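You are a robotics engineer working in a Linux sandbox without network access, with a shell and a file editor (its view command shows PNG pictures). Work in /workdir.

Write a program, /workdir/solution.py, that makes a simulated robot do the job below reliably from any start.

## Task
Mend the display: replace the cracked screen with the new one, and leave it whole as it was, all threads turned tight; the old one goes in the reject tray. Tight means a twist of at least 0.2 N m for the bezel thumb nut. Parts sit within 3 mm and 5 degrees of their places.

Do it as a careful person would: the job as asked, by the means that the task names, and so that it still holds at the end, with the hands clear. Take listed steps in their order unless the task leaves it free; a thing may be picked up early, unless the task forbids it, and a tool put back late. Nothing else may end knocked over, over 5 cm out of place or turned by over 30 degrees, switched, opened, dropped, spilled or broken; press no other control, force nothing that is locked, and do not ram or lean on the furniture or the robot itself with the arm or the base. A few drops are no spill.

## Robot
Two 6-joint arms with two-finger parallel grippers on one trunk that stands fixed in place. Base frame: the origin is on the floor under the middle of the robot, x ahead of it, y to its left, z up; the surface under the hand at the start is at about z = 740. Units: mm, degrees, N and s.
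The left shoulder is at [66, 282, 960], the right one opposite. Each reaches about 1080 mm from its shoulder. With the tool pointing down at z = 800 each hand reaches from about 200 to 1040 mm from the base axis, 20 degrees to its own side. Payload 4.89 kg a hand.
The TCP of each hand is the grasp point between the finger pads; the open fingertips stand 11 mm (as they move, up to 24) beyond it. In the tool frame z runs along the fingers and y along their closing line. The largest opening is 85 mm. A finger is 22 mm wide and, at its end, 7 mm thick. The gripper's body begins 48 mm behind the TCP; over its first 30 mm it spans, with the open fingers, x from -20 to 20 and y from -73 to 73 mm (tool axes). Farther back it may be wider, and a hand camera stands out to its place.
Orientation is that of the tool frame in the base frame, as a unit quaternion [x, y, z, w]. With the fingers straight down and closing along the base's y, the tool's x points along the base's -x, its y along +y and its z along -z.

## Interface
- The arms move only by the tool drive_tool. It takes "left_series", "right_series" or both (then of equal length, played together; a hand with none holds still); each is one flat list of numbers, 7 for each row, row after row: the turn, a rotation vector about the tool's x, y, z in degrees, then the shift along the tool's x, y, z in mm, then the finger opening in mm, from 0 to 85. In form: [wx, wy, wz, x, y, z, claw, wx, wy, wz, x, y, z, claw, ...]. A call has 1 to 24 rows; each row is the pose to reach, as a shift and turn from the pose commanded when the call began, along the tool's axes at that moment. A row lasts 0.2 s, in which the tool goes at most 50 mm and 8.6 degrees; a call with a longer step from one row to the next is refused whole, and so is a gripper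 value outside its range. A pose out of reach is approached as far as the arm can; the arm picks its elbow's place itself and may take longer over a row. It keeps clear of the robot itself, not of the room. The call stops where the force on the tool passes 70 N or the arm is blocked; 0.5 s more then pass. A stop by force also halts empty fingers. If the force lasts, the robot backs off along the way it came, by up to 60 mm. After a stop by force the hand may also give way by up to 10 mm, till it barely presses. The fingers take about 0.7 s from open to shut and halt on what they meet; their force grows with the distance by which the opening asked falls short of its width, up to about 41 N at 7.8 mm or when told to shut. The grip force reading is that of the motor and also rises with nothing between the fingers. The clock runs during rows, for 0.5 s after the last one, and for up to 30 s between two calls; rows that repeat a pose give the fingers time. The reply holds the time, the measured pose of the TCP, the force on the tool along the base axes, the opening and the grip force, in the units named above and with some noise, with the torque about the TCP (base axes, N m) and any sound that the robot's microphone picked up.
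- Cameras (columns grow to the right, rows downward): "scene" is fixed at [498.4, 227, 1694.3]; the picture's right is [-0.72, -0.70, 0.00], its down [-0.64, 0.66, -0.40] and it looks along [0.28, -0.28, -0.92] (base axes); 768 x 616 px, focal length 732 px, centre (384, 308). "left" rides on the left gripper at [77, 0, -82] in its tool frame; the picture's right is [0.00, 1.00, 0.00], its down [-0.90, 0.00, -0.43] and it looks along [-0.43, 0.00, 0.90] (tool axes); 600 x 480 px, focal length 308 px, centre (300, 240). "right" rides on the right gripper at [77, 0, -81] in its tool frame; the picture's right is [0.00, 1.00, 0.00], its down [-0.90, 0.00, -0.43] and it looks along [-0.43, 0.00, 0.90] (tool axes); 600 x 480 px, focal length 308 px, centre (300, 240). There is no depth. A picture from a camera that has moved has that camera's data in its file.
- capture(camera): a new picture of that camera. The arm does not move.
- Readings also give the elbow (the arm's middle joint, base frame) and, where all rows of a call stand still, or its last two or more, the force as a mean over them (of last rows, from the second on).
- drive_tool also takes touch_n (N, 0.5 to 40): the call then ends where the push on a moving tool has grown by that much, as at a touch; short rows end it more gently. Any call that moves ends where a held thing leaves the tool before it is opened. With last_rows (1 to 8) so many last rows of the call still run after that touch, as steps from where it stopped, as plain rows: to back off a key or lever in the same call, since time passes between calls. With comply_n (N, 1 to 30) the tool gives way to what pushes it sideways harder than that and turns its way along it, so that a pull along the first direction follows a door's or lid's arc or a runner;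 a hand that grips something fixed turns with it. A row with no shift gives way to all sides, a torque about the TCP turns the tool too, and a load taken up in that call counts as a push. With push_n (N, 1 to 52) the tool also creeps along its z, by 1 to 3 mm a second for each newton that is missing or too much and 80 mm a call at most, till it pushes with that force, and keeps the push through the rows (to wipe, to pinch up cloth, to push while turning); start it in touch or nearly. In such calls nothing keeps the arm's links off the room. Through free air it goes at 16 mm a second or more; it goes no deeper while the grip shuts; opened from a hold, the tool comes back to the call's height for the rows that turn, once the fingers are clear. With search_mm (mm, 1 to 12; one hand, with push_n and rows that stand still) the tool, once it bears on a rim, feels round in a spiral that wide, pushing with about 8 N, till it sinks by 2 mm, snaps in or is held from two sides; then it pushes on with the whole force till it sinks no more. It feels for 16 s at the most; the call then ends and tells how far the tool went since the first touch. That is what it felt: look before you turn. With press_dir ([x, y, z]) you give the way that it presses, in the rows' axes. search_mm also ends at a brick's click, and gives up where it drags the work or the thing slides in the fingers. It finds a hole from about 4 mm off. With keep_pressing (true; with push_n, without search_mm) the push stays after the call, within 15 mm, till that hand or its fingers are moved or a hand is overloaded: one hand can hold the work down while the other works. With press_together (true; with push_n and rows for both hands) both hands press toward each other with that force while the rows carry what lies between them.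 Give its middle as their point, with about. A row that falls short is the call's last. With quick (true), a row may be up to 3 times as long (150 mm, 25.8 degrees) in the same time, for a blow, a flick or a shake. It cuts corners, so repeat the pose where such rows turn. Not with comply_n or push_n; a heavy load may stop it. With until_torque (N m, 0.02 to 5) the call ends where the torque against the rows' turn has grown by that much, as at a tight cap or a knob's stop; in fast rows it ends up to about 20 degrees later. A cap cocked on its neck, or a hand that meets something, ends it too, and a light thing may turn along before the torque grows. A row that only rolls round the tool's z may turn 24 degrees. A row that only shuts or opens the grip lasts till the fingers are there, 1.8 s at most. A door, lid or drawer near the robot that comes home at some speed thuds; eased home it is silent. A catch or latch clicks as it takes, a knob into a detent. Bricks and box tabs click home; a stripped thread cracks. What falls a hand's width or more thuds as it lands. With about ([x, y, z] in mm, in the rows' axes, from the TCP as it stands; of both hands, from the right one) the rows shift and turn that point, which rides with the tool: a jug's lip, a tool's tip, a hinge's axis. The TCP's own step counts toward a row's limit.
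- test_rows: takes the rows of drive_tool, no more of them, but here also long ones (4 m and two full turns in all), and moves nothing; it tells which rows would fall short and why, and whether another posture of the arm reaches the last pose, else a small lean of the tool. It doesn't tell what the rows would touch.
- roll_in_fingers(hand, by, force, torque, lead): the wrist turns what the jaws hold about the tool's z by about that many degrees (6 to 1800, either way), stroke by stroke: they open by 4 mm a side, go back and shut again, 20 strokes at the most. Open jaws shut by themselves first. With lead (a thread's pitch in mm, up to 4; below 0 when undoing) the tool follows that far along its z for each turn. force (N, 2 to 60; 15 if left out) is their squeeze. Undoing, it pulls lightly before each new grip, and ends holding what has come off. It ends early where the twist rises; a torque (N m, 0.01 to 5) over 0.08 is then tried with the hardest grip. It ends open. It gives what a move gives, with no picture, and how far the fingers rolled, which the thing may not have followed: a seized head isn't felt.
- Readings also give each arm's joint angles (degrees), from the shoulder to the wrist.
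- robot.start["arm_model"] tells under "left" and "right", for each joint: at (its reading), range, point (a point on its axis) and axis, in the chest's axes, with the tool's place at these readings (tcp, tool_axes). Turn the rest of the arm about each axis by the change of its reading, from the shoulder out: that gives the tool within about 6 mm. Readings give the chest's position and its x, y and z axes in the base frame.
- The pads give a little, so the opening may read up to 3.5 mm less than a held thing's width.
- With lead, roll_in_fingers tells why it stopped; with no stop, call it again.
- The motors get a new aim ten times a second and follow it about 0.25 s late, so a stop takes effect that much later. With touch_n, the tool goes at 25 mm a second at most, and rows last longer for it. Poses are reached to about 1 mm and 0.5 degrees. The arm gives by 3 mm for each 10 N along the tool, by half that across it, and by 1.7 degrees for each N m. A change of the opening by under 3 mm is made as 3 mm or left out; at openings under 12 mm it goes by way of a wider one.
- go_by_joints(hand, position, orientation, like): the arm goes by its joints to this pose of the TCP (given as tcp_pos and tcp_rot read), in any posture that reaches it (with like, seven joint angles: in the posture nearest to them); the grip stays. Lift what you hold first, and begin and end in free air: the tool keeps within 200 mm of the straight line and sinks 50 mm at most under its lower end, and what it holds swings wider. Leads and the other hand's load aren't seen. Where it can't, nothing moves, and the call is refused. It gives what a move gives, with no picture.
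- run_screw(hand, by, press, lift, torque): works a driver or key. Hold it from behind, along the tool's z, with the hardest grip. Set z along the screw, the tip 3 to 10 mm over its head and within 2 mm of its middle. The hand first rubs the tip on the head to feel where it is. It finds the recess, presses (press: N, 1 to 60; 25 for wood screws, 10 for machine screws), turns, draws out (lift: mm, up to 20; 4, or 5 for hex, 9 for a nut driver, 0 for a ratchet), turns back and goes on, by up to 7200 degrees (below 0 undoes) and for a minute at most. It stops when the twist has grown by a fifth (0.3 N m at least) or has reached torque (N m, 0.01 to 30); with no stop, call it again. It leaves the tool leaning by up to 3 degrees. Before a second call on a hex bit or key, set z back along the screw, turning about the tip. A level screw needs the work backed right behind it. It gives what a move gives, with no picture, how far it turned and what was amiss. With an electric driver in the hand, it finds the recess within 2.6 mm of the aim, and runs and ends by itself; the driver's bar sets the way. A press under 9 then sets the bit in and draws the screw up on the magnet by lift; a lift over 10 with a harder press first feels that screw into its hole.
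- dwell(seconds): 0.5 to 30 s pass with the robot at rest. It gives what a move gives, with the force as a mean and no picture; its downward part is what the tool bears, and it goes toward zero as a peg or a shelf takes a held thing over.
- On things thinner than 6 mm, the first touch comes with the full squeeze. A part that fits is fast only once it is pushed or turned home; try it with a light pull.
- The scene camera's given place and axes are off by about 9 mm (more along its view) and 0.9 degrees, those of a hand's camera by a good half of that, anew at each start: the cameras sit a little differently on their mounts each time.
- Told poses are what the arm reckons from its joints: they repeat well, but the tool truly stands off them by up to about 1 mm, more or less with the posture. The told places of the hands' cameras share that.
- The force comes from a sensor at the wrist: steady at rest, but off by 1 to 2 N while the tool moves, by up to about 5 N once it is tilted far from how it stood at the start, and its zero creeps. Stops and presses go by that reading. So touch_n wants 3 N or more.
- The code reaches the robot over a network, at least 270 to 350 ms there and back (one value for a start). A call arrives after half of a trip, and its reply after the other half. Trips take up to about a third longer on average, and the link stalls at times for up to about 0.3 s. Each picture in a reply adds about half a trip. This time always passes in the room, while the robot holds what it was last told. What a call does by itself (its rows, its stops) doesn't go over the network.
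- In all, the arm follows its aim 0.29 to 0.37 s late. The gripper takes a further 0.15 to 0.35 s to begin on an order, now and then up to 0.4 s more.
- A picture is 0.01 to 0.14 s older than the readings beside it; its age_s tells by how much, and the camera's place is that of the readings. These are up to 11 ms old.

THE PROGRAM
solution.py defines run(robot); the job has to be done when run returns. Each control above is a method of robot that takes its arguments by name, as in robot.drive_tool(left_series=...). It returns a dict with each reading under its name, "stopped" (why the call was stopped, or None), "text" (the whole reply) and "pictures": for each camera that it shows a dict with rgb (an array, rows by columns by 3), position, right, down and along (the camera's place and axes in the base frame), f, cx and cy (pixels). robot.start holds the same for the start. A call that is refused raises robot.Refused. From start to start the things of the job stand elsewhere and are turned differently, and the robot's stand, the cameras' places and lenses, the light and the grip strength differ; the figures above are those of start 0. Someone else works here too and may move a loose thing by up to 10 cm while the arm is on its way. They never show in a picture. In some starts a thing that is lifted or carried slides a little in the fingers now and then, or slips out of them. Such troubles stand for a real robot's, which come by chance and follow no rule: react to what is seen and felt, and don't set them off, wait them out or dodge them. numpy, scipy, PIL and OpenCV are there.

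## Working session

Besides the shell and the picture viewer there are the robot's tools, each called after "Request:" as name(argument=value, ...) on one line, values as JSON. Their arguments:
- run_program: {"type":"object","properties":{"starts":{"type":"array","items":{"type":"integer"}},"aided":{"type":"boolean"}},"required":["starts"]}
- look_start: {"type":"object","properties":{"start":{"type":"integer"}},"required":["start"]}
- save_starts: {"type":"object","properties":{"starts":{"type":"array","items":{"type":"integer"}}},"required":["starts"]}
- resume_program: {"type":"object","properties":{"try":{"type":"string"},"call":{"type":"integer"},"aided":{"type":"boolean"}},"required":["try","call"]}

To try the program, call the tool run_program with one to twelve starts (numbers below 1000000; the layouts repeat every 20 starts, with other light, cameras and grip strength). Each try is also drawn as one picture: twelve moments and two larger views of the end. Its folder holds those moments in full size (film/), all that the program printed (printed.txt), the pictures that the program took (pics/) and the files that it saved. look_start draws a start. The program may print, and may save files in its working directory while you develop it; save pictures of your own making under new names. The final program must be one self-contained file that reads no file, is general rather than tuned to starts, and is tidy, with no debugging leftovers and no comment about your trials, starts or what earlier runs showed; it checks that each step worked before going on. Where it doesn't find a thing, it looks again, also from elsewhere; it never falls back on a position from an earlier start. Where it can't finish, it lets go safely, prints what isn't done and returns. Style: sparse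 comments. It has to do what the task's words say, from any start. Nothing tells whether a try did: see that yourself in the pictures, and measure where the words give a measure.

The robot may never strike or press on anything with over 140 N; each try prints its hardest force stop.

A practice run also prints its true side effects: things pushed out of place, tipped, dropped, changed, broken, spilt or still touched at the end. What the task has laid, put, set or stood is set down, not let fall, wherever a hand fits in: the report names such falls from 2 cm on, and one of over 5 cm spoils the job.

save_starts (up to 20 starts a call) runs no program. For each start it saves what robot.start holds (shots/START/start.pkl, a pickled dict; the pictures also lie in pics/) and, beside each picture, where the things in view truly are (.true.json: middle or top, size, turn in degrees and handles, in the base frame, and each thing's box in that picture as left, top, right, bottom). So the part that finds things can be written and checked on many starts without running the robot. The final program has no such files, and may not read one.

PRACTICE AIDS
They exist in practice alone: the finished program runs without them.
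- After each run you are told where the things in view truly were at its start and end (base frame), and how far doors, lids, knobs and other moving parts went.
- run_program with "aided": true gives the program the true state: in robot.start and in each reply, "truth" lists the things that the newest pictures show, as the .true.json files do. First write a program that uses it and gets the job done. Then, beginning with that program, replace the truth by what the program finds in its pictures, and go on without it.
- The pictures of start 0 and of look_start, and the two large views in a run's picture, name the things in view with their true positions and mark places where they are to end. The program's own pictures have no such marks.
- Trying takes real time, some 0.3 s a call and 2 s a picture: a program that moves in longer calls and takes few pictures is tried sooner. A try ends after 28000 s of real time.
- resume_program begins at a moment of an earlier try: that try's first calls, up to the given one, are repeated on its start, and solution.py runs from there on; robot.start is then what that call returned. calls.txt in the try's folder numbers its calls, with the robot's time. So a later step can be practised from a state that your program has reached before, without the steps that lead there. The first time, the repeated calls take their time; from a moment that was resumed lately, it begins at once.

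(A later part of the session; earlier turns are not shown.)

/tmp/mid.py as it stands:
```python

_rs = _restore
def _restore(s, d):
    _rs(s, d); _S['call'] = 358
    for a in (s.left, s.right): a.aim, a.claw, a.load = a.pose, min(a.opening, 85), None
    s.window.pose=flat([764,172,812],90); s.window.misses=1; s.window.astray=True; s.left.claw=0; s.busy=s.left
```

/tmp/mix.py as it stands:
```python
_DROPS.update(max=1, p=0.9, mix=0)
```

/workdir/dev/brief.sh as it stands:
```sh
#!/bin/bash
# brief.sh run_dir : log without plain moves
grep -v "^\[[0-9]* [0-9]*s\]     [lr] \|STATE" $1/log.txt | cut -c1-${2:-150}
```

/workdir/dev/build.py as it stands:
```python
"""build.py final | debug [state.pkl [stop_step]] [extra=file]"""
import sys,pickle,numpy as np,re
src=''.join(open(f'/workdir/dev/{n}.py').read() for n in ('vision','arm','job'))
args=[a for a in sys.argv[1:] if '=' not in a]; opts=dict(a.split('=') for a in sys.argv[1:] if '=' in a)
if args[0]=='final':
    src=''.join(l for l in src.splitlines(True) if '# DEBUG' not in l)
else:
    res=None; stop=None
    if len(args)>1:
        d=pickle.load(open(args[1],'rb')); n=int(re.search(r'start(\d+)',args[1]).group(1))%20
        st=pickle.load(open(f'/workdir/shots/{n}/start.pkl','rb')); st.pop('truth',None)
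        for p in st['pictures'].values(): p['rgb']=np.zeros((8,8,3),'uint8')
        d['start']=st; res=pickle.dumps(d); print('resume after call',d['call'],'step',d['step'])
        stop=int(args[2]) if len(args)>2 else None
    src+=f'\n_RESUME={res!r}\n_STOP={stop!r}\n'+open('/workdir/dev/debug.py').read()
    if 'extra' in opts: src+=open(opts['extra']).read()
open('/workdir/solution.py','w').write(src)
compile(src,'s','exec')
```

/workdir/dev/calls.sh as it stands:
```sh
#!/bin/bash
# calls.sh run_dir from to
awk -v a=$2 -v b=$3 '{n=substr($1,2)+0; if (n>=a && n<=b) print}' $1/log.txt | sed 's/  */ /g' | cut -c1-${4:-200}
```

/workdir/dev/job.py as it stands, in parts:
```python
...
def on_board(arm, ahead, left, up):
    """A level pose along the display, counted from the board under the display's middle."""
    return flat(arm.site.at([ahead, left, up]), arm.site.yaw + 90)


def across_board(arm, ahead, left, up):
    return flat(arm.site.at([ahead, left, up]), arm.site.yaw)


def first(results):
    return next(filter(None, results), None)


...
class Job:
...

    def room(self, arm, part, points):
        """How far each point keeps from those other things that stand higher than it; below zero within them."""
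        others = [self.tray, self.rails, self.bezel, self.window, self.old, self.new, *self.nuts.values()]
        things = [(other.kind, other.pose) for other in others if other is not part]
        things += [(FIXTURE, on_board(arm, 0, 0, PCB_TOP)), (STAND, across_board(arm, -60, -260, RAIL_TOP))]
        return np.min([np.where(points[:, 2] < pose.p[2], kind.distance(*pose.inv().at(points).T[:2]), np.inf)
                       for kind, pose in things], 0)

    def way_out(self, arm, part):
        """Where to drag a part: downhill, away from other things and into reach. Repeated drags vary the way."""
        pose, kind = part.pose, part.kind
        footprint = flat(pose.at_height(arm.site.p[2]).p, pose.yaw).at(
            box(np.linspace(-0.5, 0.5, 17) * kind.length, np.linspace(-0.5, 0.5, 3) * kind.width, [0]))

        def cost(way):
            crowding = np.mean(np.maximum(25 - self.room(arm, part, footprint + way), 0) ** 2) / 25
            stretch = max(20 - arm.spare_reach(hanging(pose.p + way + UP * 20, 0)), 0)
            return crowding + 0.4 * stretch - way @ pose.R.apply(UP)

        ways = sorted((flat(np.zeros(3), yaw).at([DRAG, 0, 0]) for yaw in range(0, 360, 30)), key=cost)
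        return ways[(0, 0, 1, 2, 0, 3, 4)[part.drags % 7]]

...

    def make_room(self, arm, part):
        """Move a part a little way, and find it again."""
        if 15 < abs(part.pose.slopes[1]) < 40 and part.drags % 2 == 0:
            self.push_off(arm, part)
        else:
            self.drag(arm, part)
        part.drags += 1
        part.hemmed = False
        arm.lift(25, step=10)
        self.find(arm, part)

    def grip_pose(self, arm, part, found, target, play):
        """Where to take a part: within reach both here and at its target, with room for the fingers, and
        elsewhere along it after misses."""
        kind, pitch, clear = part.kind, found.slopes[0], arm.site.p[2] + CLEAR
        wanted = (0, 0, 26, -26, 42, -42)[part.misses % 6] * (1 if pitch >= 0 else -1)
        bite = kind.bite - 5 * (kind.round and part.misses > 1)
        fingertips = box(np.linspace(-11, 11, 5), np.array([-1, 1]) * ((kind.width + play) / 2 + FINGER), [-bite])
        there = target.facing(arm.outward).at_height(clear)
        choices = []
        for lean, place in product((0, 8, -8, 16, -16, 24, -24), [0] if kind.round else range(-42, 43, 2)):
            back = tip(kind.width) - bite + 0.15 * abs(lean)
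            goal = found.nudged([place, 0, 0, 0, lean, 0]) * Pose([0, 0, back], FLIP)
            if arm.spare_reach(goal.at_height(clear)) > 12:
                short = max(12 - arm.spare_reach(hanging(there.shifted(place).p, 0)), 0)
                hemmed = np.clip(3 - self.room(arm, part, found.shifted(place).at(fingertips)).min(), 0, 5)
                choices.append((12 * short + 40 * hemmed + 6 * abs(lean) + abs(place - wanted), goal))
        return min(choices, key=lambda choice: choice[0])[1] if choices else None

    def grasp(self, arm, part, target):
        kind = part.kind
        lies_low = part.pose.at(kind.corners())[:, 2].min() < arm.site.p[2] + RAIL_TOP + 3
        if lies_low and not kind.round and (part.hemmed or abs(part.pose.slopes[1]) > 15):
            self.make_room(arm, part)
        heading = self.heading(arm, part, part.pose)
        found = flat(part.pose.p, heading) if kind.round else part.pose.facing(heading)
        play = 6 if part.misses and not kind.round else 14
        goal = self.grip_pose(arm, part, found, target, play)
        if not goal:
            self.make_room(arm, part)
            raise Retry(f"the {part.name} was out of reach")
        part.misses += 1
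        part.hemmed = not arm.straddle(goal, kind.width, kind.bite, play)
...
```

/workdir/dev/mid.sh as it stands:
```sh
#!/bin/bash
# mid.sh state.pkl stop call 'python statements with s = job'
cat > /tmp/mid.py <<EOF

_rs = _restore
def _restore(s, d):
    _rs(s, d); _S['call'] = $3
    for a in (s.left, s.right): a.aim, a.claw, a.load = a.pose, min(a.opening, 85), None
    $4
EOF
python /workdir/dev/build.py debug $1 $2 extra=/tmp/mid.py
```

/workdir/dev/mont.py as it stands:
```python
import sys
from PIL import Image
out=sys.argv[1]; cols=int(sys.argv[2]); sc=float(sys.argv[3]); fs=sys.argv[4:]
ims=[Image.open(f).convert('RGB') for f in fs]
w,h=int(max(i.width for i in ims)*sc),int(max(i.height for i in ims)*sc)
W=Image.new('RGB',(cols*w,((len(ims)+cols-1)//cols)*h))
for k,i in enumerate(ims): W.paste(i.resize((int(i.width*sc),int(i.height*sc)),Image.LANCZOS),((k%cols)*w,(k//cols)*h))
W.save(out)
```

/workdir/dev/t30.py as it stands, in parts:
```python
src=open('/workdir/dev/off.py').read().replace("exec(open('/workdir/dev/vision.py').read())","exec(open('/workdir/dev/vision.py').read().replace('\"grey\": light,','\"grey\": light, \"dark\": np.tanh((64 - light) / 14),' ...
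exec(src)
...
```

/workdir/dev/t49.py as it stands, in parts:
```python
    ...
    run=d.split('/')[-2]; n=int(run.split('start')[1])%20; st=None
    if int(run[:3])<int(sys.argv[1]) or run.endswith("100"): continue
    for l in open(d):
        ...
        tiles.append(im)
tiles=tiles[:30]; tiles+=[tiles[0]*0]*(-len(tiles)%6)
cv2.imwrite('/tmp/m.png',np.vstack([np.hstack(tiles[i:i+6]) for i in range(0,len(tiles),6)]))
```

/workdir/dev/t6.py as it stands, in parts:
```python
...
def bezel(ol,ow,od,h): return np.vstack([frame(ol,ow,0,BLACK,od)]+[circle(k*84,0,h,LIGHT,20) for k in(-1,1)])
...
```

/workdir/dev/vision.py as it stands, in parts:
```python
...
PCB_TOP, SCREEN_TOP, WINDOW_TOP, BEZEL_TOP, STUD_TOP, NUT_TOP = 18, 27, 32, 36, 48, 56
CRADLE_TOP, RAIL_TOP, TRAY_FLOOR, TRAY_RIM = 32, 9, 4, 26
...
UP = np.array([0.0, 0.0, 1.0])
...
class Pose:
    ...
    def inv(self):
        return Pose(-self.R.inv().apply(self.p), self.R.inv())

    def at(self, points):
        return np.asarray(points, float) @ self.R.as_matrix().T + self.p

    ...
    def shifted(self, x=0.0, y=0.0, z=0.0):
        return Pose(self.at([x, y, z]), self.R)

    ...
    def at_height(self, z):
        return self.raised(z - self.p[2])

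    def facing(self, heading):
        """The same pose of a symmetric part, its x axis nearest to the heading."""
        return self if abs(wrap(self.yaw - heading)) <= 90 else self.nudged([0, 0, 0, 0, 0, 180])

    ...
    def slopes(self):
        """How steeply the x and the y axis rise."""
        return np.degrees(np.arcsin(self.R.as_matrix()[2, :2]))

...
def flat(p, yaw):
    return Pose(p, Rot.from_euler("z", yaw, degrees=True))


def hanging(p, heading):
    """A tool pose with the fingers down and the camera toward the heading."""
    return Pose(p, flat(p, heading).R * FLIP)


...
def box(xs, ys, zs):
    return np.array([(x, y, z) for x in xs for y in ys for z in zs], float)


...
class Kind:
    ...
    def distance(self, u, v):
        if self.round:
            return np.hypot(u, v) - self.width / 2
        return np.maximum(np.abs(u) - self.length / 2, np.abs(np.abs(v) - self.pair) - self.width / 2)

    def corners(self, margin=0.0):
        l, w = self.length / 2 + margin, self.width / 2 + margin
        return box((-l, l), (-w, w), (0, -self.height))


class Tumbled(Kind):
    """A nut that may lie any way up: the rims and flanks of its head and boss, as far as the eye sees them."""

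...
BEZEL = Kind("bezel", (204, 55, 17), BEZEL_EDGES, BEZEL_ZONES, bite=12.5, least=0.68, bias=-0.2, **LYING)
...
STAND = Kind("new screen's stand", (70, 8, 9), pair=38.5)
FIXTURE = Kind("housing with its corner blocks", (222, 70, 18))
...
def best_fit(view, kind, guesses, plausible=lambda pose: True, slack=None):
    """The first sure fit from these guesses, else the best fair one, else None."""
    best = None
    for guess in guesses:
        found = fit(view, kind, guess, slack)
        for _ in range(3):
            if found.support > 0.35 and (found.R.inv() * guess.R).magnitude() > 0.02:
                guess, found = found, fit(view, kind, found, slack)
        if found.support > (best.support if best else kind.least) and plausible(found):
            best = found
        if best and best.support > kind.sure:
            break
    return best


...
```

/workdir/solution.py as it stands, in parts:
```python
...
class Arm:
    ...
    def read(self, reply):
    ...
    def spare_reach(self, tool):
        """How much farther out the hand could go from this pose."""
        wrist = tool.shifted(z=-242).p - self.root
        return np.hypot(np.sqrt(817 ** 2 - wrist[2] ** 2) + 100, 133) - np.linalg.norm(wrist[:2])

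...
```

```bash
cd /workdir; dev/calls.sh runs/027_start100 358 400 200; grep -n "bezel" runs/026_start100/log.txt | tail -5 | cut -c1-200
```

```text
[358 0s] STEP left refit window housing
[358 0s] STATE 8
[359 762s] l 1 claw 58.0 tcp [763.2 171.6 828.7] err [0. 0. 0.] h 90.3 tilt 0.2 F [0.72 0.75 1.06] M [-0.07 0.12 0. ] open 58.0 
[360 764s] l 5 claw 58.0 tcp [762.3 171.7 853.3] err [-0.83 0.1 -0.4 ] h 90.3 tilt 0.2 F [0.43 0.26 0.74] M [-0.02 0.06 -0.02] open 58.0 
[361 765s] l 3 claw 85 tcp [763.6 172.3 871.9] err [-0.4 0.3 -0.1] h 89.8 tilt 0.2 F [0.31 0.76 0.39] M [-0.04 0.11 -0.01] open 84.8 
[362 765s] spot window #2 [802.1 184.9 764.4] yaw 106.89 tilt 27.57 sup 1.00 TRUE [803.0, 184.0, 762.0] yaw -73.0 tilt 28 z [750.0, 774.0] 
[362 765s] level window NOT LEVEL
[362 765s] DRAG window [802.1 184.9 764.4] yaw 106.89 tilt 27.57 sup 1.00
[363 768s] l 5 claw 0 tcp [770. 175.5 834.9] err [-0.57 0.21 -0.08] h 106.8 tilt 0.0 F [ 0.64 -0.18 1.31] M [0.03 0.09 0.02] open 0.0 
[364 772s] l 15 {'touch_n': 3.5} claw 0 tcp [771. 175.3 791.3] err [ 0.43 0.01 -0.08] h 106.8 tilt 0.0 F [0.5 1. 2.5] M [-0.13 0.11 0.02] open 0.0 
[365 776s] l 17 {'touch_n': 8} claw 0 tcp [802. 184.9 791.3] err [-0.15 0.03 -0.08] h 106.7 tilt 0.2 F [-0.3 0.3 0.8] M [-0.02 -0.04 0. ] open 0.0 
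[366 778s] l 5 claw 0 tcp [801.8 184.9 816. ] err [-0.35 0.03 -0.38] h 106.7 tilt 0.0 F [0.56 0.5 0.64] M [-0.09 0.15 0.01] open 0.0 
[367 780s] l 3 claw 0 tcp [801.8 184.8 834.5] err [-0.28 -0.08 -0.48] h 106.7 tilt 0.0 F [0.35 0.32 0.36] M [0. 0.04 0.01] open 0.0 
[368 782s] l 3 claw 85 tcp [802.1 185.5 835.1] err [0.04 0.59 0.12] h 106.8 tilt 0.0 F [0.43 0.19 0.27] M [0.02 0.12 0.01] open 84.8 
[369 782s] spot window #2 [810.7 186.8 757.7] yaw 107.82 tilt 10.73 sup 1.00 TRUE [811.0, 187.0, 756.0] yaw -72.0 tilt 11 z [750.0, 763.0] 
[369 782s] level window NOT LEVEL
[370 784s] l 4 claw 48 tcp [809.4 207.6 835.3] err [-0.45 0.05 0.32] h 107.5 tilt 10.6 F [-0.48 0.25 0.88] M [ 0.02 -0.05 -0.01] open 48.0 
[371 787s] l 10 {'touch_n': 5} claw 48 tcp [810.1 207.4 796.5] err [ 0.27 -0.15 0. ] h 107.4 tilt 10.5 F [0.1 0.5 1.2] M [-0.06 0.01 -0.01] open 48.0 stopped in row 10 (left hand): the force on the to
[371 787s] RETRY the fingers met something beside the window
[372 789s] l 4 claw 48 tcp [809.8 207.4 834.8] err [-0.03 -0.15 -0.18] h 107.5 tilt 10.8 F [-0.53 0.78 0.51] M [-0.06 -0.04 0. ] open 48.0 
[373 791s] l 4 claw 85 tcp [810.5 186.9 835.7] err [-0.18 0.11 0.72] h 107.8 tilt 0.2 F [0.58 0.79 0.79] M [-0.1 0.1 -0.01] open 84.8 
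[374 791s] spot window #1 [810.6 186.8 757.4] yaw 107.93 tilt 10.73 sup 1.00 TRUE [811.0, 187.0, 756.0] yaw -72.0 tilt 11 z [750.0, 763.0] 
[374 791s] level window NOT LEVEL
[374 791s] DRAG window [810.6 186.8 757.4] yaw 107.93 tilt 10.73 sup 1.00
[375 794s] l 3 claw 20 tcp [810.6 186.9 834.8] err [-0.05 0.08 -0.18] h 107.9 tilt 0.1 F [0.08 0.62 1.02] M [-0.07 0.04 0. ] open 20.0 
[376 798s] l 20 {'touch_n': 3.5} claw 20 tcp [810.9 186.5 784. ] err [ 0.25 -0.32 0. ] h 107.9 tilt 0.2 F [1. 0.3 1.7] M [-0.02 0.1 0. ] open 20.0 stopped in row 20 (left hand): the force on the tool 
[377 804s] l 24 {'push_n': 6.0} claw 20 tcp [834.8 173.6 777.8] err [0. 0. 0.] h 107.9 tilt 0.3 F [-2.1 2.9 6.3] M [-0.09 -0.16 0.05] open 20.0 it fell short
[378 806s] l 5 claw 20 tcp [835.2 172.6 800.6] err [ 0.31 -0.22 -0.4 ] h 107.8 tilt 0.1 F [-0.08 0.45 0.93] M [-0.03 -0.04 0.01] open 20.0 
[379 808s] l 3 claw 20 tcp [835. 172.9 835. ] err [0.04 0.13 0.02] h 107.8 tilt 0.1 F [0.14 0.47 0.76] M [-0.03 0.05 0. ] open 20.0 
[380 810s] l 3 claw 85 tcp [810.6 186.6 834.3] err [-0.05 -0.22 -0.68] h 108.1 tilt 0.0 F [0.54 0.35 1.19] M [-0.02 0.14 -0.01] open 85.2 
[381 810s] spot window #2 [826.7 177.1 753.4] yaw 107.80 tilt 0.16 sup 0.92 TRUE [827.0, 177.0, 752.0] yaw -72.0 tilt 0 z [750.0, 755.0] 
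[381 810s] level window [826.6 177.4 754.0] yaw 107.77 tilt 0.00 sup 0.91
[382 812s] l 4 claw 48 tcp [833.6 156.6 834.7] err [ 0.31 0.14 -0.28] h 107.7 tilt 0.2 F [0.27 0.41 1.22] M [-0.01 0.04 0.01] open 48.4 
[383 816s] l 11 {'touch_n': 5} claw 48 tcp [833.1 156.5 783.9] err [-0.19 0.04 0. ] h 107.7 tilt 0.1 F [-0.2 0.3 1.2] M [-0.01 -0.01 -0.01] open 48.4 
[384 817s] l 4 {'touch_n': 5} claw 48 tcp [833.5 156.4 772.6] err [ 0.21 -0.06 0.4 ] h 107.7 tilt 0.1 F [0.7 0. 1.8] M [0.02 0.12 0. ] open 48.4 
[385 819s] l 3 claw 48 tcp [833.5 156.4 772.7] err [ 0.21 -0.06 0.5 ] h 107.7 tilt 0.2 F [0.84 0.39 1.77] M [-0.04 0.13 0. ] open 48.4 
[386 820s] l 3 claw 48 tcp [833.4 156.4 771.3] err [ 0.11 -0.06 -0.55] h 107.7 tilt 0.2 F [0.78 0.37 1.73] M [-0.02 0.14 0.01] open 48.4 
[387 822s] l 3 claw 48 tcp [833.4 156.4 771.4] err [ 0.11 -0.06 -0.45] h 107.7 tilt 0.2 F [0.73 0.35 1.71] M [-0.02 0.12 0.01] open 48.4 
[388 824s] l 3 claw 48 tcp [833.7 156.3 772.6] err [ 0.41 -0.16 0.19] h 107.7 tilt 0.2 F [0.24 0.48 1.52] M [-0.09 0. 0. ] open 48.4 
[389 825s] l 3 claw 48 tcp [833.7 156.3 772.5] err [ 0.41 -0.16 0.09] h 107.7 tilt 0.2 F [0.23 0.54 1.46] M [-0.04 0.03 0.01] open 48.4 
[390 828s] l 1 claw 0 tcp [833.7 156.3 772.6] err [ 0.41 -0.16 0.19] h 107.7 tilt 0.2 F [0.26 0.52 1.47] M [-0.05 0.05 0.01] open 42.0 
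[391 830s] l 6 claw 0 tcp [833.5 156.3 780. ] err [ 0.21 -0.16 -0.41] h 107.7 tilt 0.2 F [0.32 0.68 0.16] M [-0.08 0.04 -0.01] open 42.0 
[392 831s] l 3 claw 0 tcp [833.5 156.3 780. ] err [ 0.21 -0.16 -0.41] h 107.7 tilt 0.2 F [0.3 0.69 0.13] M [-0.07 0.09 -0.02] open 42.0 
[393 833s] l 5 claw 0 tcp [833.6 157.2 828.5] err [ 0.31 0.74 -0.16] h 107.7 tilt 0.2 F [0.21 0.53 0.01] M [-0.06 0.09 0. ] open 42.0 
[394 833s] level window [826.7 178.2 809.9] yaw 107.94 tilt 0.00 sup 0.90
[394 833s] spot window held [826.7 178.2 809.9] yaw 107.94 tilt 0.00 sup 0.90 TRUE [827.0, 178.0, 808.0] yaw -72.0 tilt 0 z [806.0, 811.0]
[394 833s] grip [22.04 -0.21 18.68] [ 0.04 -0.18 -0.32]
[395 841s] l 17 {'touch_n': 6} claw 0 tcp [764.3 304.2 807.1] err [-0.1 0.2 0.51] h 90.5 tilt 0.1 F [0.5 0.7 0.7] M [-0.08 0.08 0. ] open 42.0 
[396 841s] level window [764.0 326.3 788.5] yaw 90.73 tilt 0.00 sup 0.99
[396 841s] spot window held [764.0 326.3 788.5] yaw 90.73 tilt 0.00 sup 0.99 TRUE [765.0, 326.0, 787.0] yaw -89.0 tilt 0 z [784.0, 789.0]
[396 841s] grip [22.02 -0.16 18.68] [-0.02 -0.21 -0.35]
[397 844s] l 6 {'touch_n': 4} claw 0 tcp [764.1 303.5 786.7] err [-0.26 -0.51 0.12] h 90.4 tilt 0.1 F [0.3 0.7 1.4] M [-0.09 0.05 0. ] open 42.0 
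[398 846s] l 20 {'touch_n': 3.5} claw 0 tcp [764.2 303.6 781.6] err [-0.16 -0.41 0. ] h 90.0 tilt 0.1 F [-0.1 0.5 2.4] M [-0.05 0. 0. ] open 42.0 stopped in row 8 (left hand): the force on the tool ch
[398 846s] lowered: above by 0.02
[399 848s] l 1 claw 54 tcp [764.2 303.6 781.6] err [-0.16 -0.41 0. ] h 90.0 tilt 0.1 F [0.05 0.71 1.53] M [-0.08 0.01 -0.01] open 54.0 
[400 850s] l 4 claw 54 tcp [764.4 303.6 793.6] err [ 0.04 -0.41 0.3 ] h 90.0 tilt 0.1 F [0.49 0.1 0.88] M [0.01 0.07 0. ] open 54.0 
185:[156 344s]   spot bezel #2 [762.3 119.0 789.1] yaw 91.79 tilt 5.38 sup 0.96  TRUE [763.0, 118.0, 781.0] yaw -88.0 tilt 5 z [763.0, 799.0] 
186:[156 344s]   level bezel NOT LEVEL
195:[165 361s]   spot bezel held [762.1 118.9 831.8] yaw 91.87 tilt 5.71 sup 0.93  TRUE [763.0, 118.0, 824.0] yaw -88.0 tilt 5 z [806.0, 842.0]
200:[169 374s]   level bezel [847.9 326.6 799.8] yaw 90.41 tilt 0.00 sup 0.85
201:[169 374s]   spot bezel held [847.9 326.6 799.8] yaw 90.41 tilt 0.00 sup 0.85  TRUE [848.0, 327.0, 792.0] yaw -90.0 tilt 1 z [782.0, 801.0]
```

View /workdir/runs/027_start100/film.png

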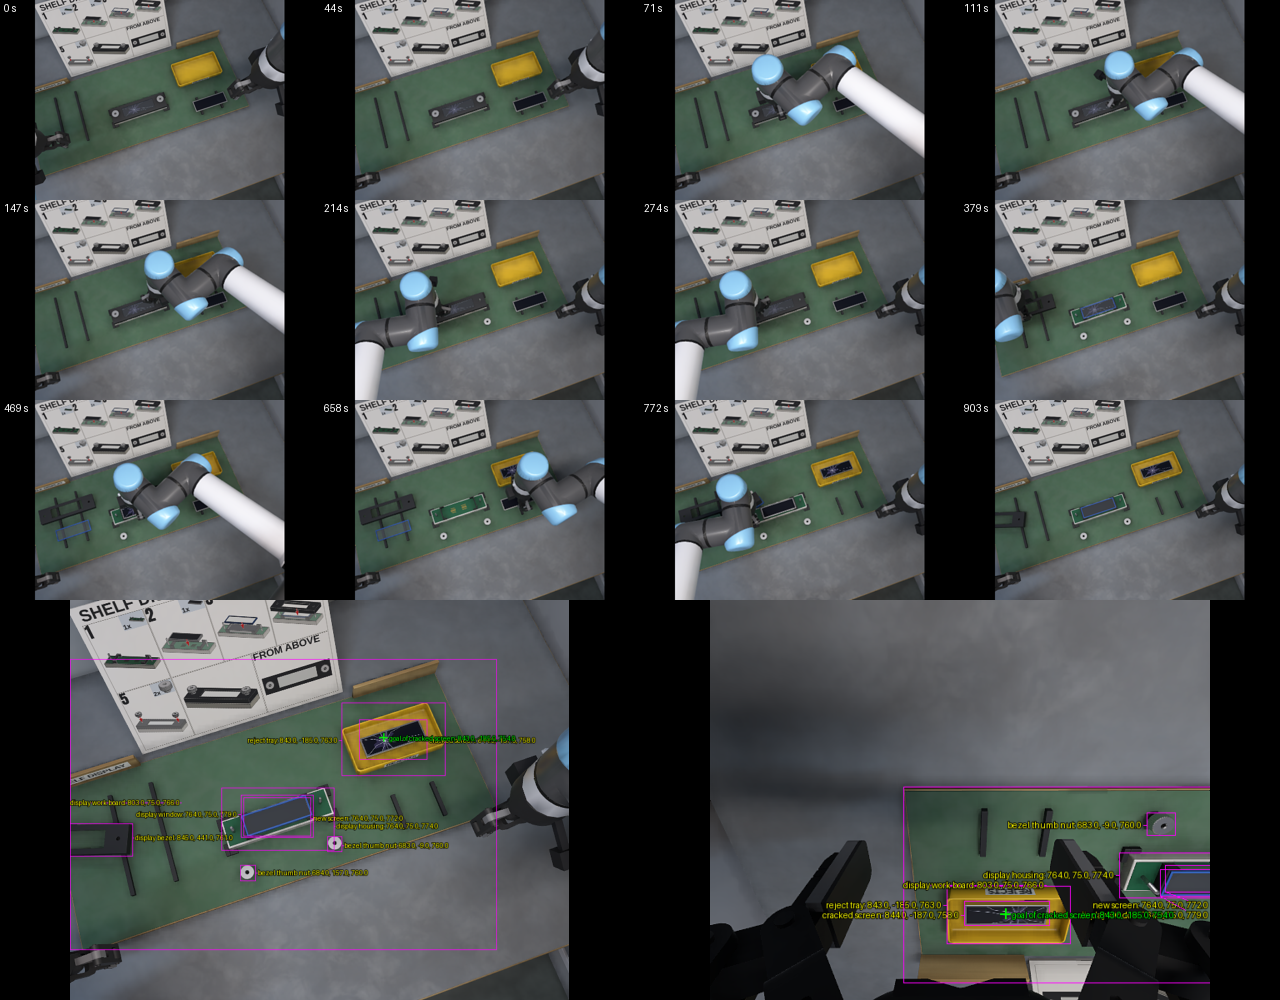

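```bash
cd /workdir; ls runs/027_start100/ runs/027_start100/pics | head -70 | tr '\n' ' '; python dev/mont.py /tmp/m.png 4 0.6 runs/027_start100/fit_*.jpg; dev/calls.sh runs/027_start100 400 430 170 | grep -v "spot\|level\|grip"
```

```text
runs/027_start100/: calls.txt film film.png fit_0362_001.jpg fit_0369_002.jpg fit_0374_003.jpg fit_0381_004.jpg fit_0394_005.jpg fit_0396_006.jpg fit_0403_007.jpg fit_0405_008.jpg fit_0414_009.jpg fit_0416_010.jpg fit_0418_011.jpg fit_0425_012.jpg log.txt pics printed.txt solution.py state_08.pkl  runs/027_start100/pics: 411_left.json 411_left.png 419_left.json 419_left.png 424_left.json 424_left.png 431_left.json 431_left.png 445_left.json 445_left.png 447_left.json 447_left.png 454_left.json 454_left.png 456_left.json 456_left.png 466_left.json 466_left.png 468_left.json 468_left.png 470_left.json 470_left.png 477_left.json 477_left.png [400 850s] l 4 claw 54 tcp [764.4 303.6 793.6] err [ 0.04 -0.41 0.3 ] h 90.0 tilt 0.1 F [0.49 0.1 0.88] M [0.01 0.07 0. ] open 54.0 
[401 851s] l 4 claw 54 tcp [764.2 303.5 834.9] err [-0.17 -0.42 -0.08] h 90.0 tilt 0.1 F [0.15 0.22 0.6 ] M [ 0. 0.04 -0.02] open 54.0 
[402 854s] l 9 claw 85 tcp [762.7 82.9 834.4] err [ 0.05 -0.19 -0.58] h 89.9 tilt 0.1 F [0.55 0.07 1.37] M [-0.01 0.16 0. ] open 85.2 
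[404 858s] l 9 claw 85 tcp [764. 326. 835.2] err [-0.01 0.35 0.22] h 90.5 tilt 0.0 F [0.41 0.29 1.18] M [0.05 0.06 0.01] open 85.2 
[406 860s] l 3 claw 56 tcp [764. 325.8 835.1] err [-0.36 -0.04 0.12] h 90.4 tilt 0.1 F [ 0.41 -0.43 1.14] M [0.08 0.09 0. ] open 56.4 
[407 862s] l 9 {'touch_n': 5} claw 56 tcp [764.2 325.7 793. ] err [-0.16 -0.14 0.1 ] h 90.4 tilt 0.2 F [0.2 0.6 1.7] M [-0.07 0.05 0.01] open 56.4 
[408 864s] l 4 {'touch_n': 5} claw 56 tcp [764.2 325.5 780.8] err [-0.16 -0.34 -0.4 ] h 90.4 tilt 0.2 F [0.9 0.4 1.1] M [-0.02 0.13 0. ] open 56.4 
[409 866s] l 3 claw 48 tcp [764.1 325.5 780.9] err [-0.26 -0.34 -0.3 ] h 90.4 tilt 0.1 F [0.93 0.66 0.94] M [-0.06 0.14 0. ] open 48.4 
[410 869s] l 1 claw 0 tcp [764.2 325.5 781.1] err [-0.16 -0.34 -0.1 ] h 90.4 tilt 0.0 F [0.95 0.68 1. ] M [-0.03 0.13 -0.01] open 42.0 
[411 871s] l 6 claw 0 tcp [764. 325.5 788.9] err [-0.36 -0.34 -0.3 ] h 90.4 tilt 0.0 F [0.28 0.29 0.13] M [ 0.01 0.02 -0.01] open 42.0 
[412 872s] l 3 claw 0 tcp [764. 325.5 788.8] err [-0.36 -0.34 -0.4 ] h 90.4 tilt 0.0 F [0.28 0.33 0.11] M [-0.02 0.05 -0.01] open 42.0 
[413 874s] l 3 claw 0 tcp [763.7 325.8 805.6] err [-0.66 -0.04 -0.5 ] h 90.4 tilt 0.0 F [0.22 0.37 0.14] M [0. 0.06 0. ] open 42.0 
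[415 878s] l 8 {'touch_n': 6} claw 0 tcp [761.9 252.8 827.7] err [-0.03 0.43 -0.4 ] h 90.0 tilt 0.2 F [0.4 1. 0. ] M [-0.13 0.09 0.01] open 42.0 
[417 887s] l 18 {'touch_n': 6} claw 0 tcp [763.3 74.5 827.4] err [-0.15 -0.55 -0.7 ] h 90.0 tilt 0.2 F [0.2 0.7 0.9] M [-0.09 0.03 0.01] open 42.0 
[419 890s] l 6 {'touch_n': 4} claw 0 tcp [763.2 74.7 805.7] err [-0.25 -0.34 -0.4 ] h 90.0 tilt 0.2 F [0.5 0.5 1.3] M [-0.05 0.09 0.02] open 42.0 
[420 892s] l 10 {'touch_n': 3.5} claw 0 tcp [763.3 75.5 798.9] err [-0.15 0.46 0. ] h 90.0 tilt 0.0 F [0.5 0.4 2.1] M [-0.03 0.06 0.04] open 42.0 stopped in row 9 (left h
[420 892s] lowered: above by -0.2
[421 894s] l 1 claw 54 tcp [763.2 75.3 798.8] err [-0.25 0.26 -0.1 ] h 90.0 tilt 0.0 F [0.53 0.15 1.86] M [0.03 0.08 0.02] open 54.0 
[422 896s] l 4 claw 54 tcp [763.4 75.2 810.8] err [-0.05 0.16 0.2 ] h 90.0 tilt 0.0 F [0.24 0.36 0.61] M [-0.04 0.07 0.01] open 54.0 
[423 897s] l 3 claw 54 tcp [763.1 75.2 835. ] err [-0.34 0.13 0.02] h 90.0 tilt 0.0 F [0. 0.61 0.48] M [-0.08 0.06 -0.01] open 54.0 
[424 899s] l 3 claw 85 tcp [762.7 83.1 835.2] err [0.05 0.01 0.22] h 90.1 tilt 0.2 F [ 0.37 -0.19 0.42] M [0.05 0.07 0. ] open 85.2 
[425 899s] lies_at window True TRUE [764.0, 75.0, 779.0] yaw -90.0 tilt 0 z [777.0, 782.0]
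[426 903s] l 14 claw 85 tcp [590.6 403.9 949.1] err [-0.62 -0.43 0.12] h 180.2 tilt 0.4 F [0.2 0.62 0.77] M [0.06 0.12 0. ] open 85.2 
```

View /tmp/m.png

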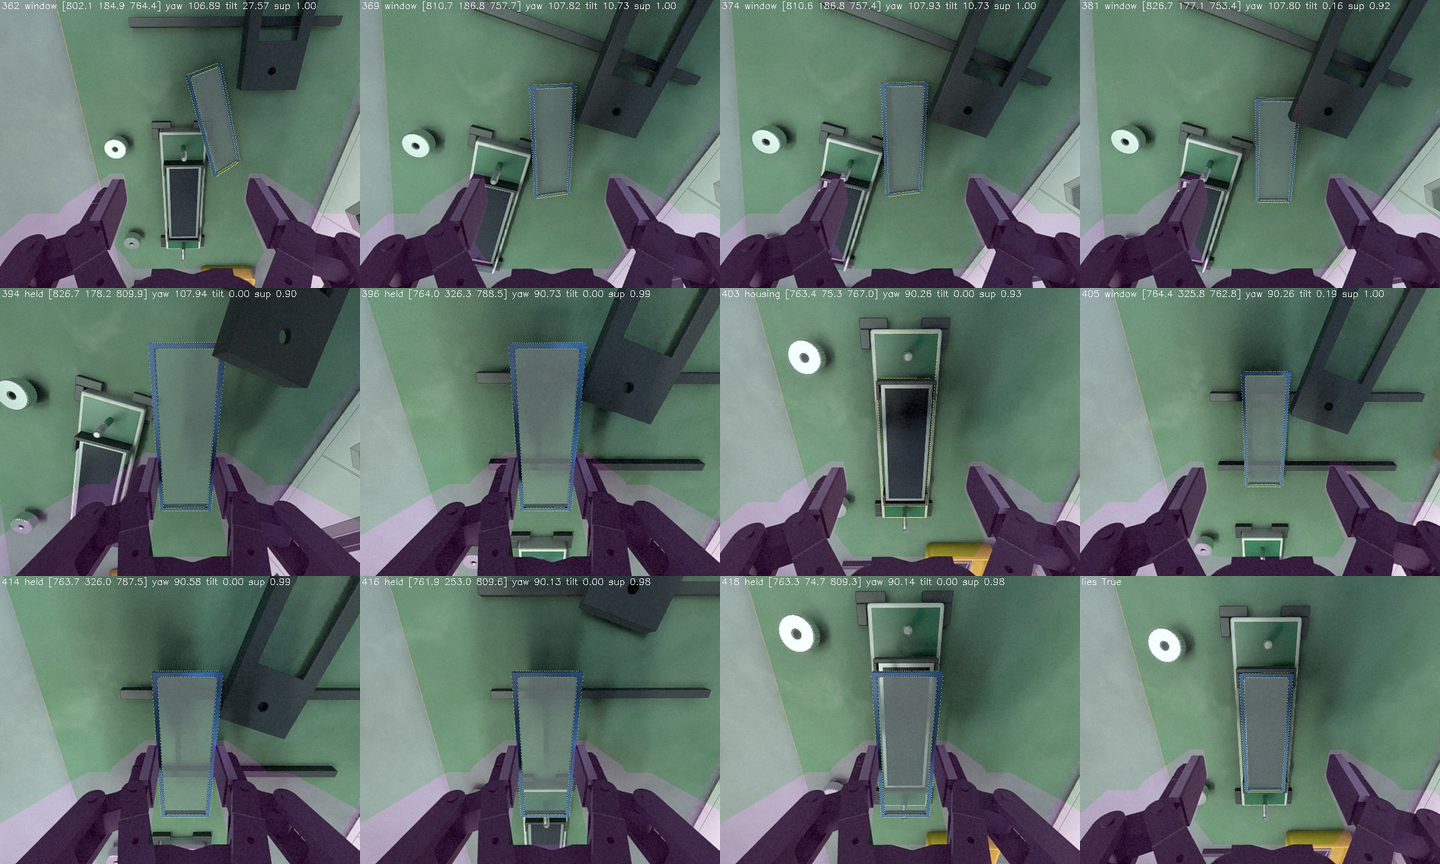

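```bash
cd /workdir; python - <<'EOF'
def sub(f, a, b, n=1):
    s = open(f).read(); assert s.count(a) == n, (f, a, s.count(a)); open(f, 'w').write(s.replace(a, b))
J, V = 'dev/job.py', 'dev/vision.py'
s = open(J).read()
i, j = s.index('    def room(self, arm, part, points):'), s.index('        ways = sorted(')
s = s[:i] + '''    def obstacles(self, arm, part):
        others = [self.tray, self.rails, self.bezel, self.window, self.old, self.new, *self.nuts.values()]
        fixed = [(FIXTURE, on_board(arm, 0, 0, PCB_TOP)), (STAND, across_board(arm, -60, -260, RAIL_TOP))]
        return fixed + [(other.kind, other.pose) for other in others if other is not part]

    def way_out(self, arm, part):
        """Where to drag a part: downhill, away from other things and into reach. Repeated drags vary the way."""
        pose, obstacles = part.pose, self.obstacles(arm, part)
        footprint = flat(pose.at_height(arm.site.p[2]).p, pose.yaw).at(part.kind.face())
        before = np.minimum(room(footprint, obstacles), 5)

        def cost(way):
            after = room(footprint + way, obstacles)
            crowding = np.mean(np.maximum(25 - after, 0) ** 2) / 25 + max(np.max(before - after), 0)
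            stretch = max(20 - arm.spare_reach(hanging(pose.p + way + UP * 20, 0)), 0)
            return crowding + 0.4 * stretch - way @ pose.R.apply(UP)

''' + s[j:]
open(J, 'w').write(s)
sub(J, '''def first(results):''', '''def room(points, things):
    """How far each point keeps from those things (kind, pose) that stand higher than it; below zero within them."""
    return np.min([np.where(points[:, 2] < pose.p[2], kind.distance(*pose.inv().at(points).T[:2]), np.inf)
                   for kind, pose in things], 0)


def first(results):''')
sub(J, '''        there = target.facing(arm.outward).at_height(clear)
''', '''        there, obstacles = target.facing(arm.outward).at_height(clear), self.obstacles(arm, part)
''')
sub(J, 'self.room(arm, part, found.shifted(place).at(fingertips))', 'room(found.shifted(place).at(fingertips), obstacles)')
sub(J, '''        lies_low = part.pose.at(kind.corners())[:, 2].min() < arm.site.p[2] + RAIL_TOP + 3
        if lies_low and not kind.round and (part.hemmed or abs(part.pose.slopes[1]) > 15):
            self.make_room(arm, part)
''', '''        for _ in range(3):
            if self.needs_room(arm, part):
                self.make_room(arm, part)
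''')
sub(J, '''    def make_room(self, arm, part):''', '''    def needs_room(self, arm, part):
        """Whether a flat part on the board is hemmed in, leans on something or lies under the bezel."""
        pose, kind = part.pose, part.kind
        if kind.round or pose.at(kind.corners())[:, 2].min() > arm.site.p[2] + RAIL_TOP + 3:
            return False
        covered = part is self.window and room(pose.at(kind.face()), [(BEZEL, self.bezel.pose)]).min() < 1
        return part.hemmed or abs(pose.slopes[1]) > 15 or covered

    def make_room(self, arm, part):''')
sub(V, '''        return box((-l, l), (-w, w), (0, -self.height))
''', '''        return box((-l, l), (-w, w), (0, -self.height))

    def face(self):
        return box(np.linspace(-0.5, 0.5, 17) * self.length, np.linspace(-0.5, 0.5, 5) * self.width, [0])
''')
EOF
python dev/build.py final; awk 'length>120' solution.py; sed -i 's/ or run.endswith("100")//; s/tiles=tiles\[:30\]/tiles=tiles[int(sys.argv[2]):][:30]/' dev/t49.py; python dev/t49.py 15 0; cp /tmp/m.png /tmp/m1.png;  python dev/t49.py 23 0; python - <<'EOF'
import cv2,numpy as np
im=np.vstack([cv2.imread('/tmp/m1.png')[:1200],cv2.imread('/tmp/m.png')]); cv2.imwrite('/tmp/m.png',cv2.resize(im,None,fx=.7,fy=.7,interpolation=cv2.INTER_AREA))
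EOF
```

```text
(no output)
```

View /tmp/m.png

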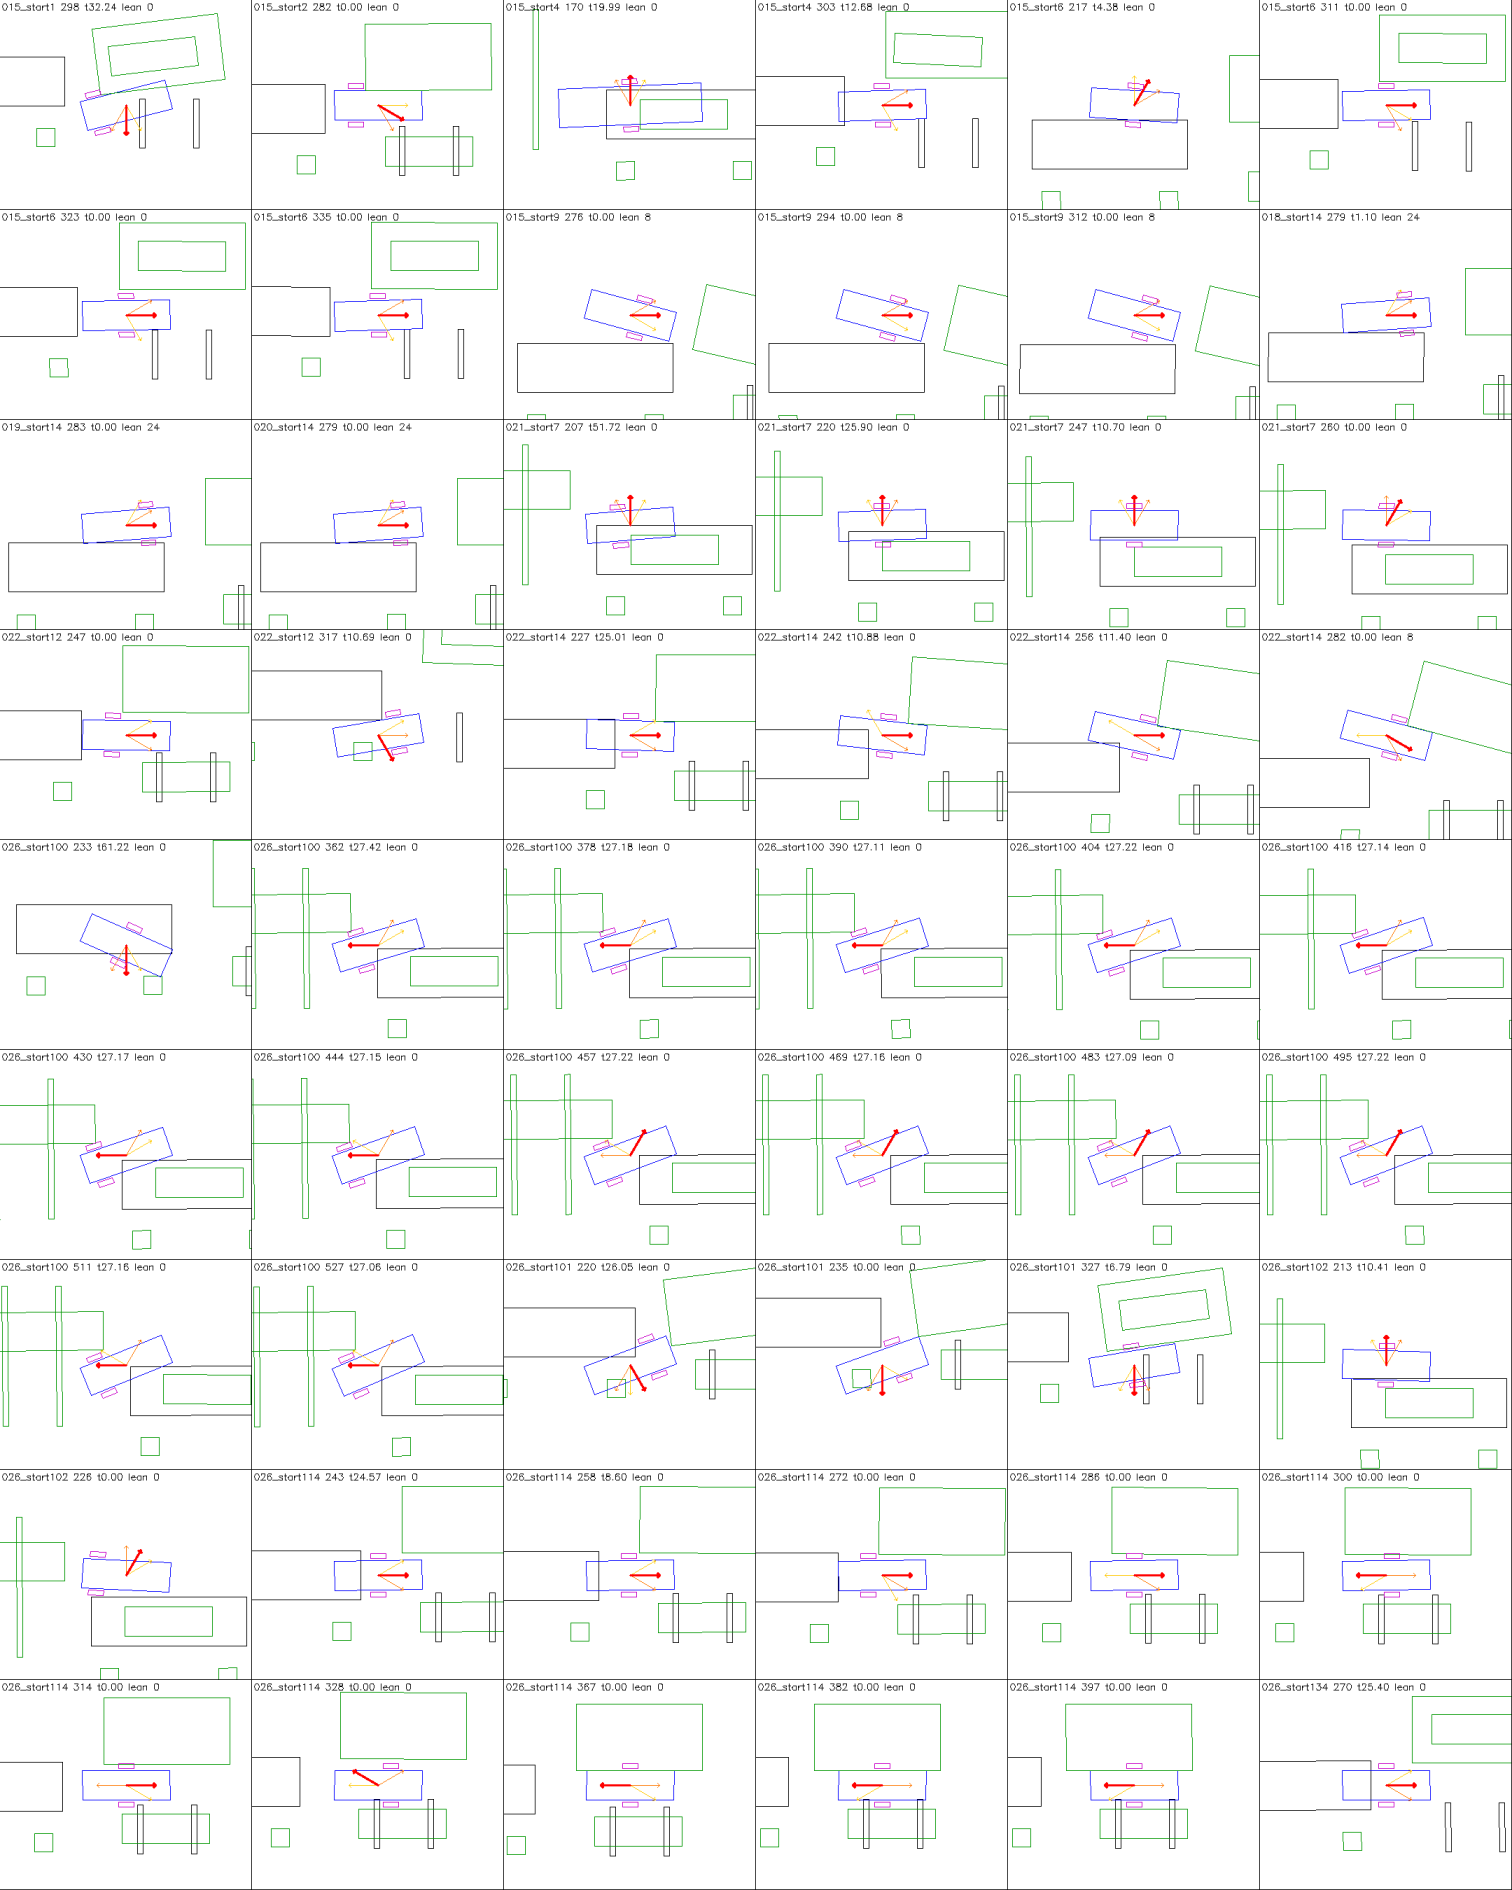

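```bash
cd /workdir; dev/mid.sh runs/026_start100/state_08.pkl 9 358 "s.window.pose=flat([764,172,812],90); s.window.misses=1; s.window.astray=True; s.left.claw=0; s.busy=s.left"
```

```text
resume after call 340 step 8
```

Request:
resume_program(try="026_start100", call=358, aided=true)

```text
start 100: the program ran to its end; ended at 916 s after 71 calls; force stops 0; side effects: none; picture: runs/028_start100/film.png
truly, at the start (base frame, mm): new screen middle [703.0, -185.0, 763.0], turned -90.0 degrees; display window middle [763.0, 75.0, 779.0], turned -90.0 degrees; display bezel middle [763.0, 75.0, 777.0], turned -90.0 degrees; bezel thumb nut middle [763.0, 159.0, 796.0], turned -90.0 degrees; bezel thumb nut middle [763.0, -9.0, 796.0], turned -90.0 degrees; cracked screen middle [763.0, 75.0, 772.0], turned -90.0 degrees; reject tray top [843.0, -185.0, 754.0], turned -90.0 degrees; display housing middle [763.0, 75.0, 774.0], turned -90.0 degrees; display work board middle [803.0, 75.0, 766.0], turned -90.0 degrees; reject tray middle [843.0, -185.0, 763.0], turned -90.0 degrees
truly, at the end (base frame, mm): new screen middle [764.0, 75.0, 772.0], turned -90.0 degrees; display window middle [764.0, 75.0, 779.0], turned -90.0 degrees; display bezel middle [850.0, 326.0, 767.0], turned -88.0 degrees; bezel thumb nut middle [684.0, 157.0, 760.0], turned 176.0 degrees; bezel thumb nut middle [683.0, -9.0, 760.0], turned -46.0 degrees; cracked screen middle [844.0, -187.0, 758.0], turned -90.0 degrees; reject tray top [843.0, -185.0, 754.0], turned -90.0 degrees; reject tray middle [843.0, -185.0, 763.0], turned -90.0 degrees; display housing middle [764.0, 75.0, 774.0], turned -90.0 degrees; display work board middle [803.0, 75.0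, 766.0], turned -90.0 degrees
Setback: the fingers met something beside the window.
The display is mended.
sim 915.4 real 169 calls 429
```

```bash
cd /workdir; dev/brief.sh runs/028_start100 170 | grep -v "level\|grip \|held"
```

```text
[358 0s] STEP left refit window housing
[362 765s]   spot window #2 [802.1 184.8 764.1] yaw 106.84 tilt 27.43 sup 0.99  TRUE [803.0, 184.0, 762.0] yaw -73.0 tilt 28 z [750.0, 774.0] 
[362 765s] DRAG window [802.1 184.8 764.1] yaw 106.84 tilt 27.43 sup 0.99
[369 782s]   spot window #2 [810.7 187.1 757.2] yaw 107.00 tilt 10.50 sup 1.00  TRUE [811.0, 187.0, 756.0] yaw -73.0 tilt 11 z [750.0, 763.0] 
[371 787s] RETRY the fingers met something beside the window
[374 791s]   spot window #1 [810.5 186.6 757.2] yaw 107.02 tilt 10.76 sup 0.99  TRUE [811.0, 187.0, 756.0] yaw -73.0 tilt 11 z [750.0, 763.0] 
[374 791s] DRAG window [810.5 186.6 757.2] yaw 107.02 tilt 10.76 sup 0.99
[381 809s]   spot window #2 [823.9 163.8 757.0] yaw 106.95 tilt 10.42 sup 0.97  TRUE [824.0, 164.0, 756.0] yaw -73.0 tilt 10 z [750.0, 762.0] 
[381 809s] DRAG window [823.9 163.8 757.0] yaw 106.95 tilt 10.42 sup 0.97
[388 828s]   spot window #2 [834.9 149.7 753.7] yaw 106.45 tilt 0.35 sup 1.00  TRUE [835.0, 150.0, 752.0] yaw -74.0 tilt 0 z [750.0, 755.0] 
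[401 858s]   lowered: above by 0.39
[406 866s]   spot housing #1 [763.5 75.2 767.0] yaw 90.23 tilt 0.00 sup 0.90  TRUE [764.0, 75.0, 774.0] yaw -90.0 tilt 0 z [750.0, 798.0] 
[408 870s]   spot window #1 [764.6 326.1 762.7] yaw 90.50 tilt 0.23 sup 1.00  TRUE [765.0, 326.0, 761.0] yaw -90.0 tilt 0 z [759.0, 764.0] 
[423 904s]   lowered: above by 0.4
[428 911s]   lies_at window True  TRUE [764.0, 75.0, 779.0] yaw -90.0 tilt 0 z [777.0, 782.0]
```

```bash
cd /workdir; cp dev/job.py dev/job_v7b.py; cp dev/arm.py dev/arm_v7b.py; cp dev/vision.py dev/vision_v7b.py; cat dev/x_drop.py /tmp/mix.py > /tmp/x.py; python dev/build.py debug extra=/tmp/x.py
```

```text
(no output)
```

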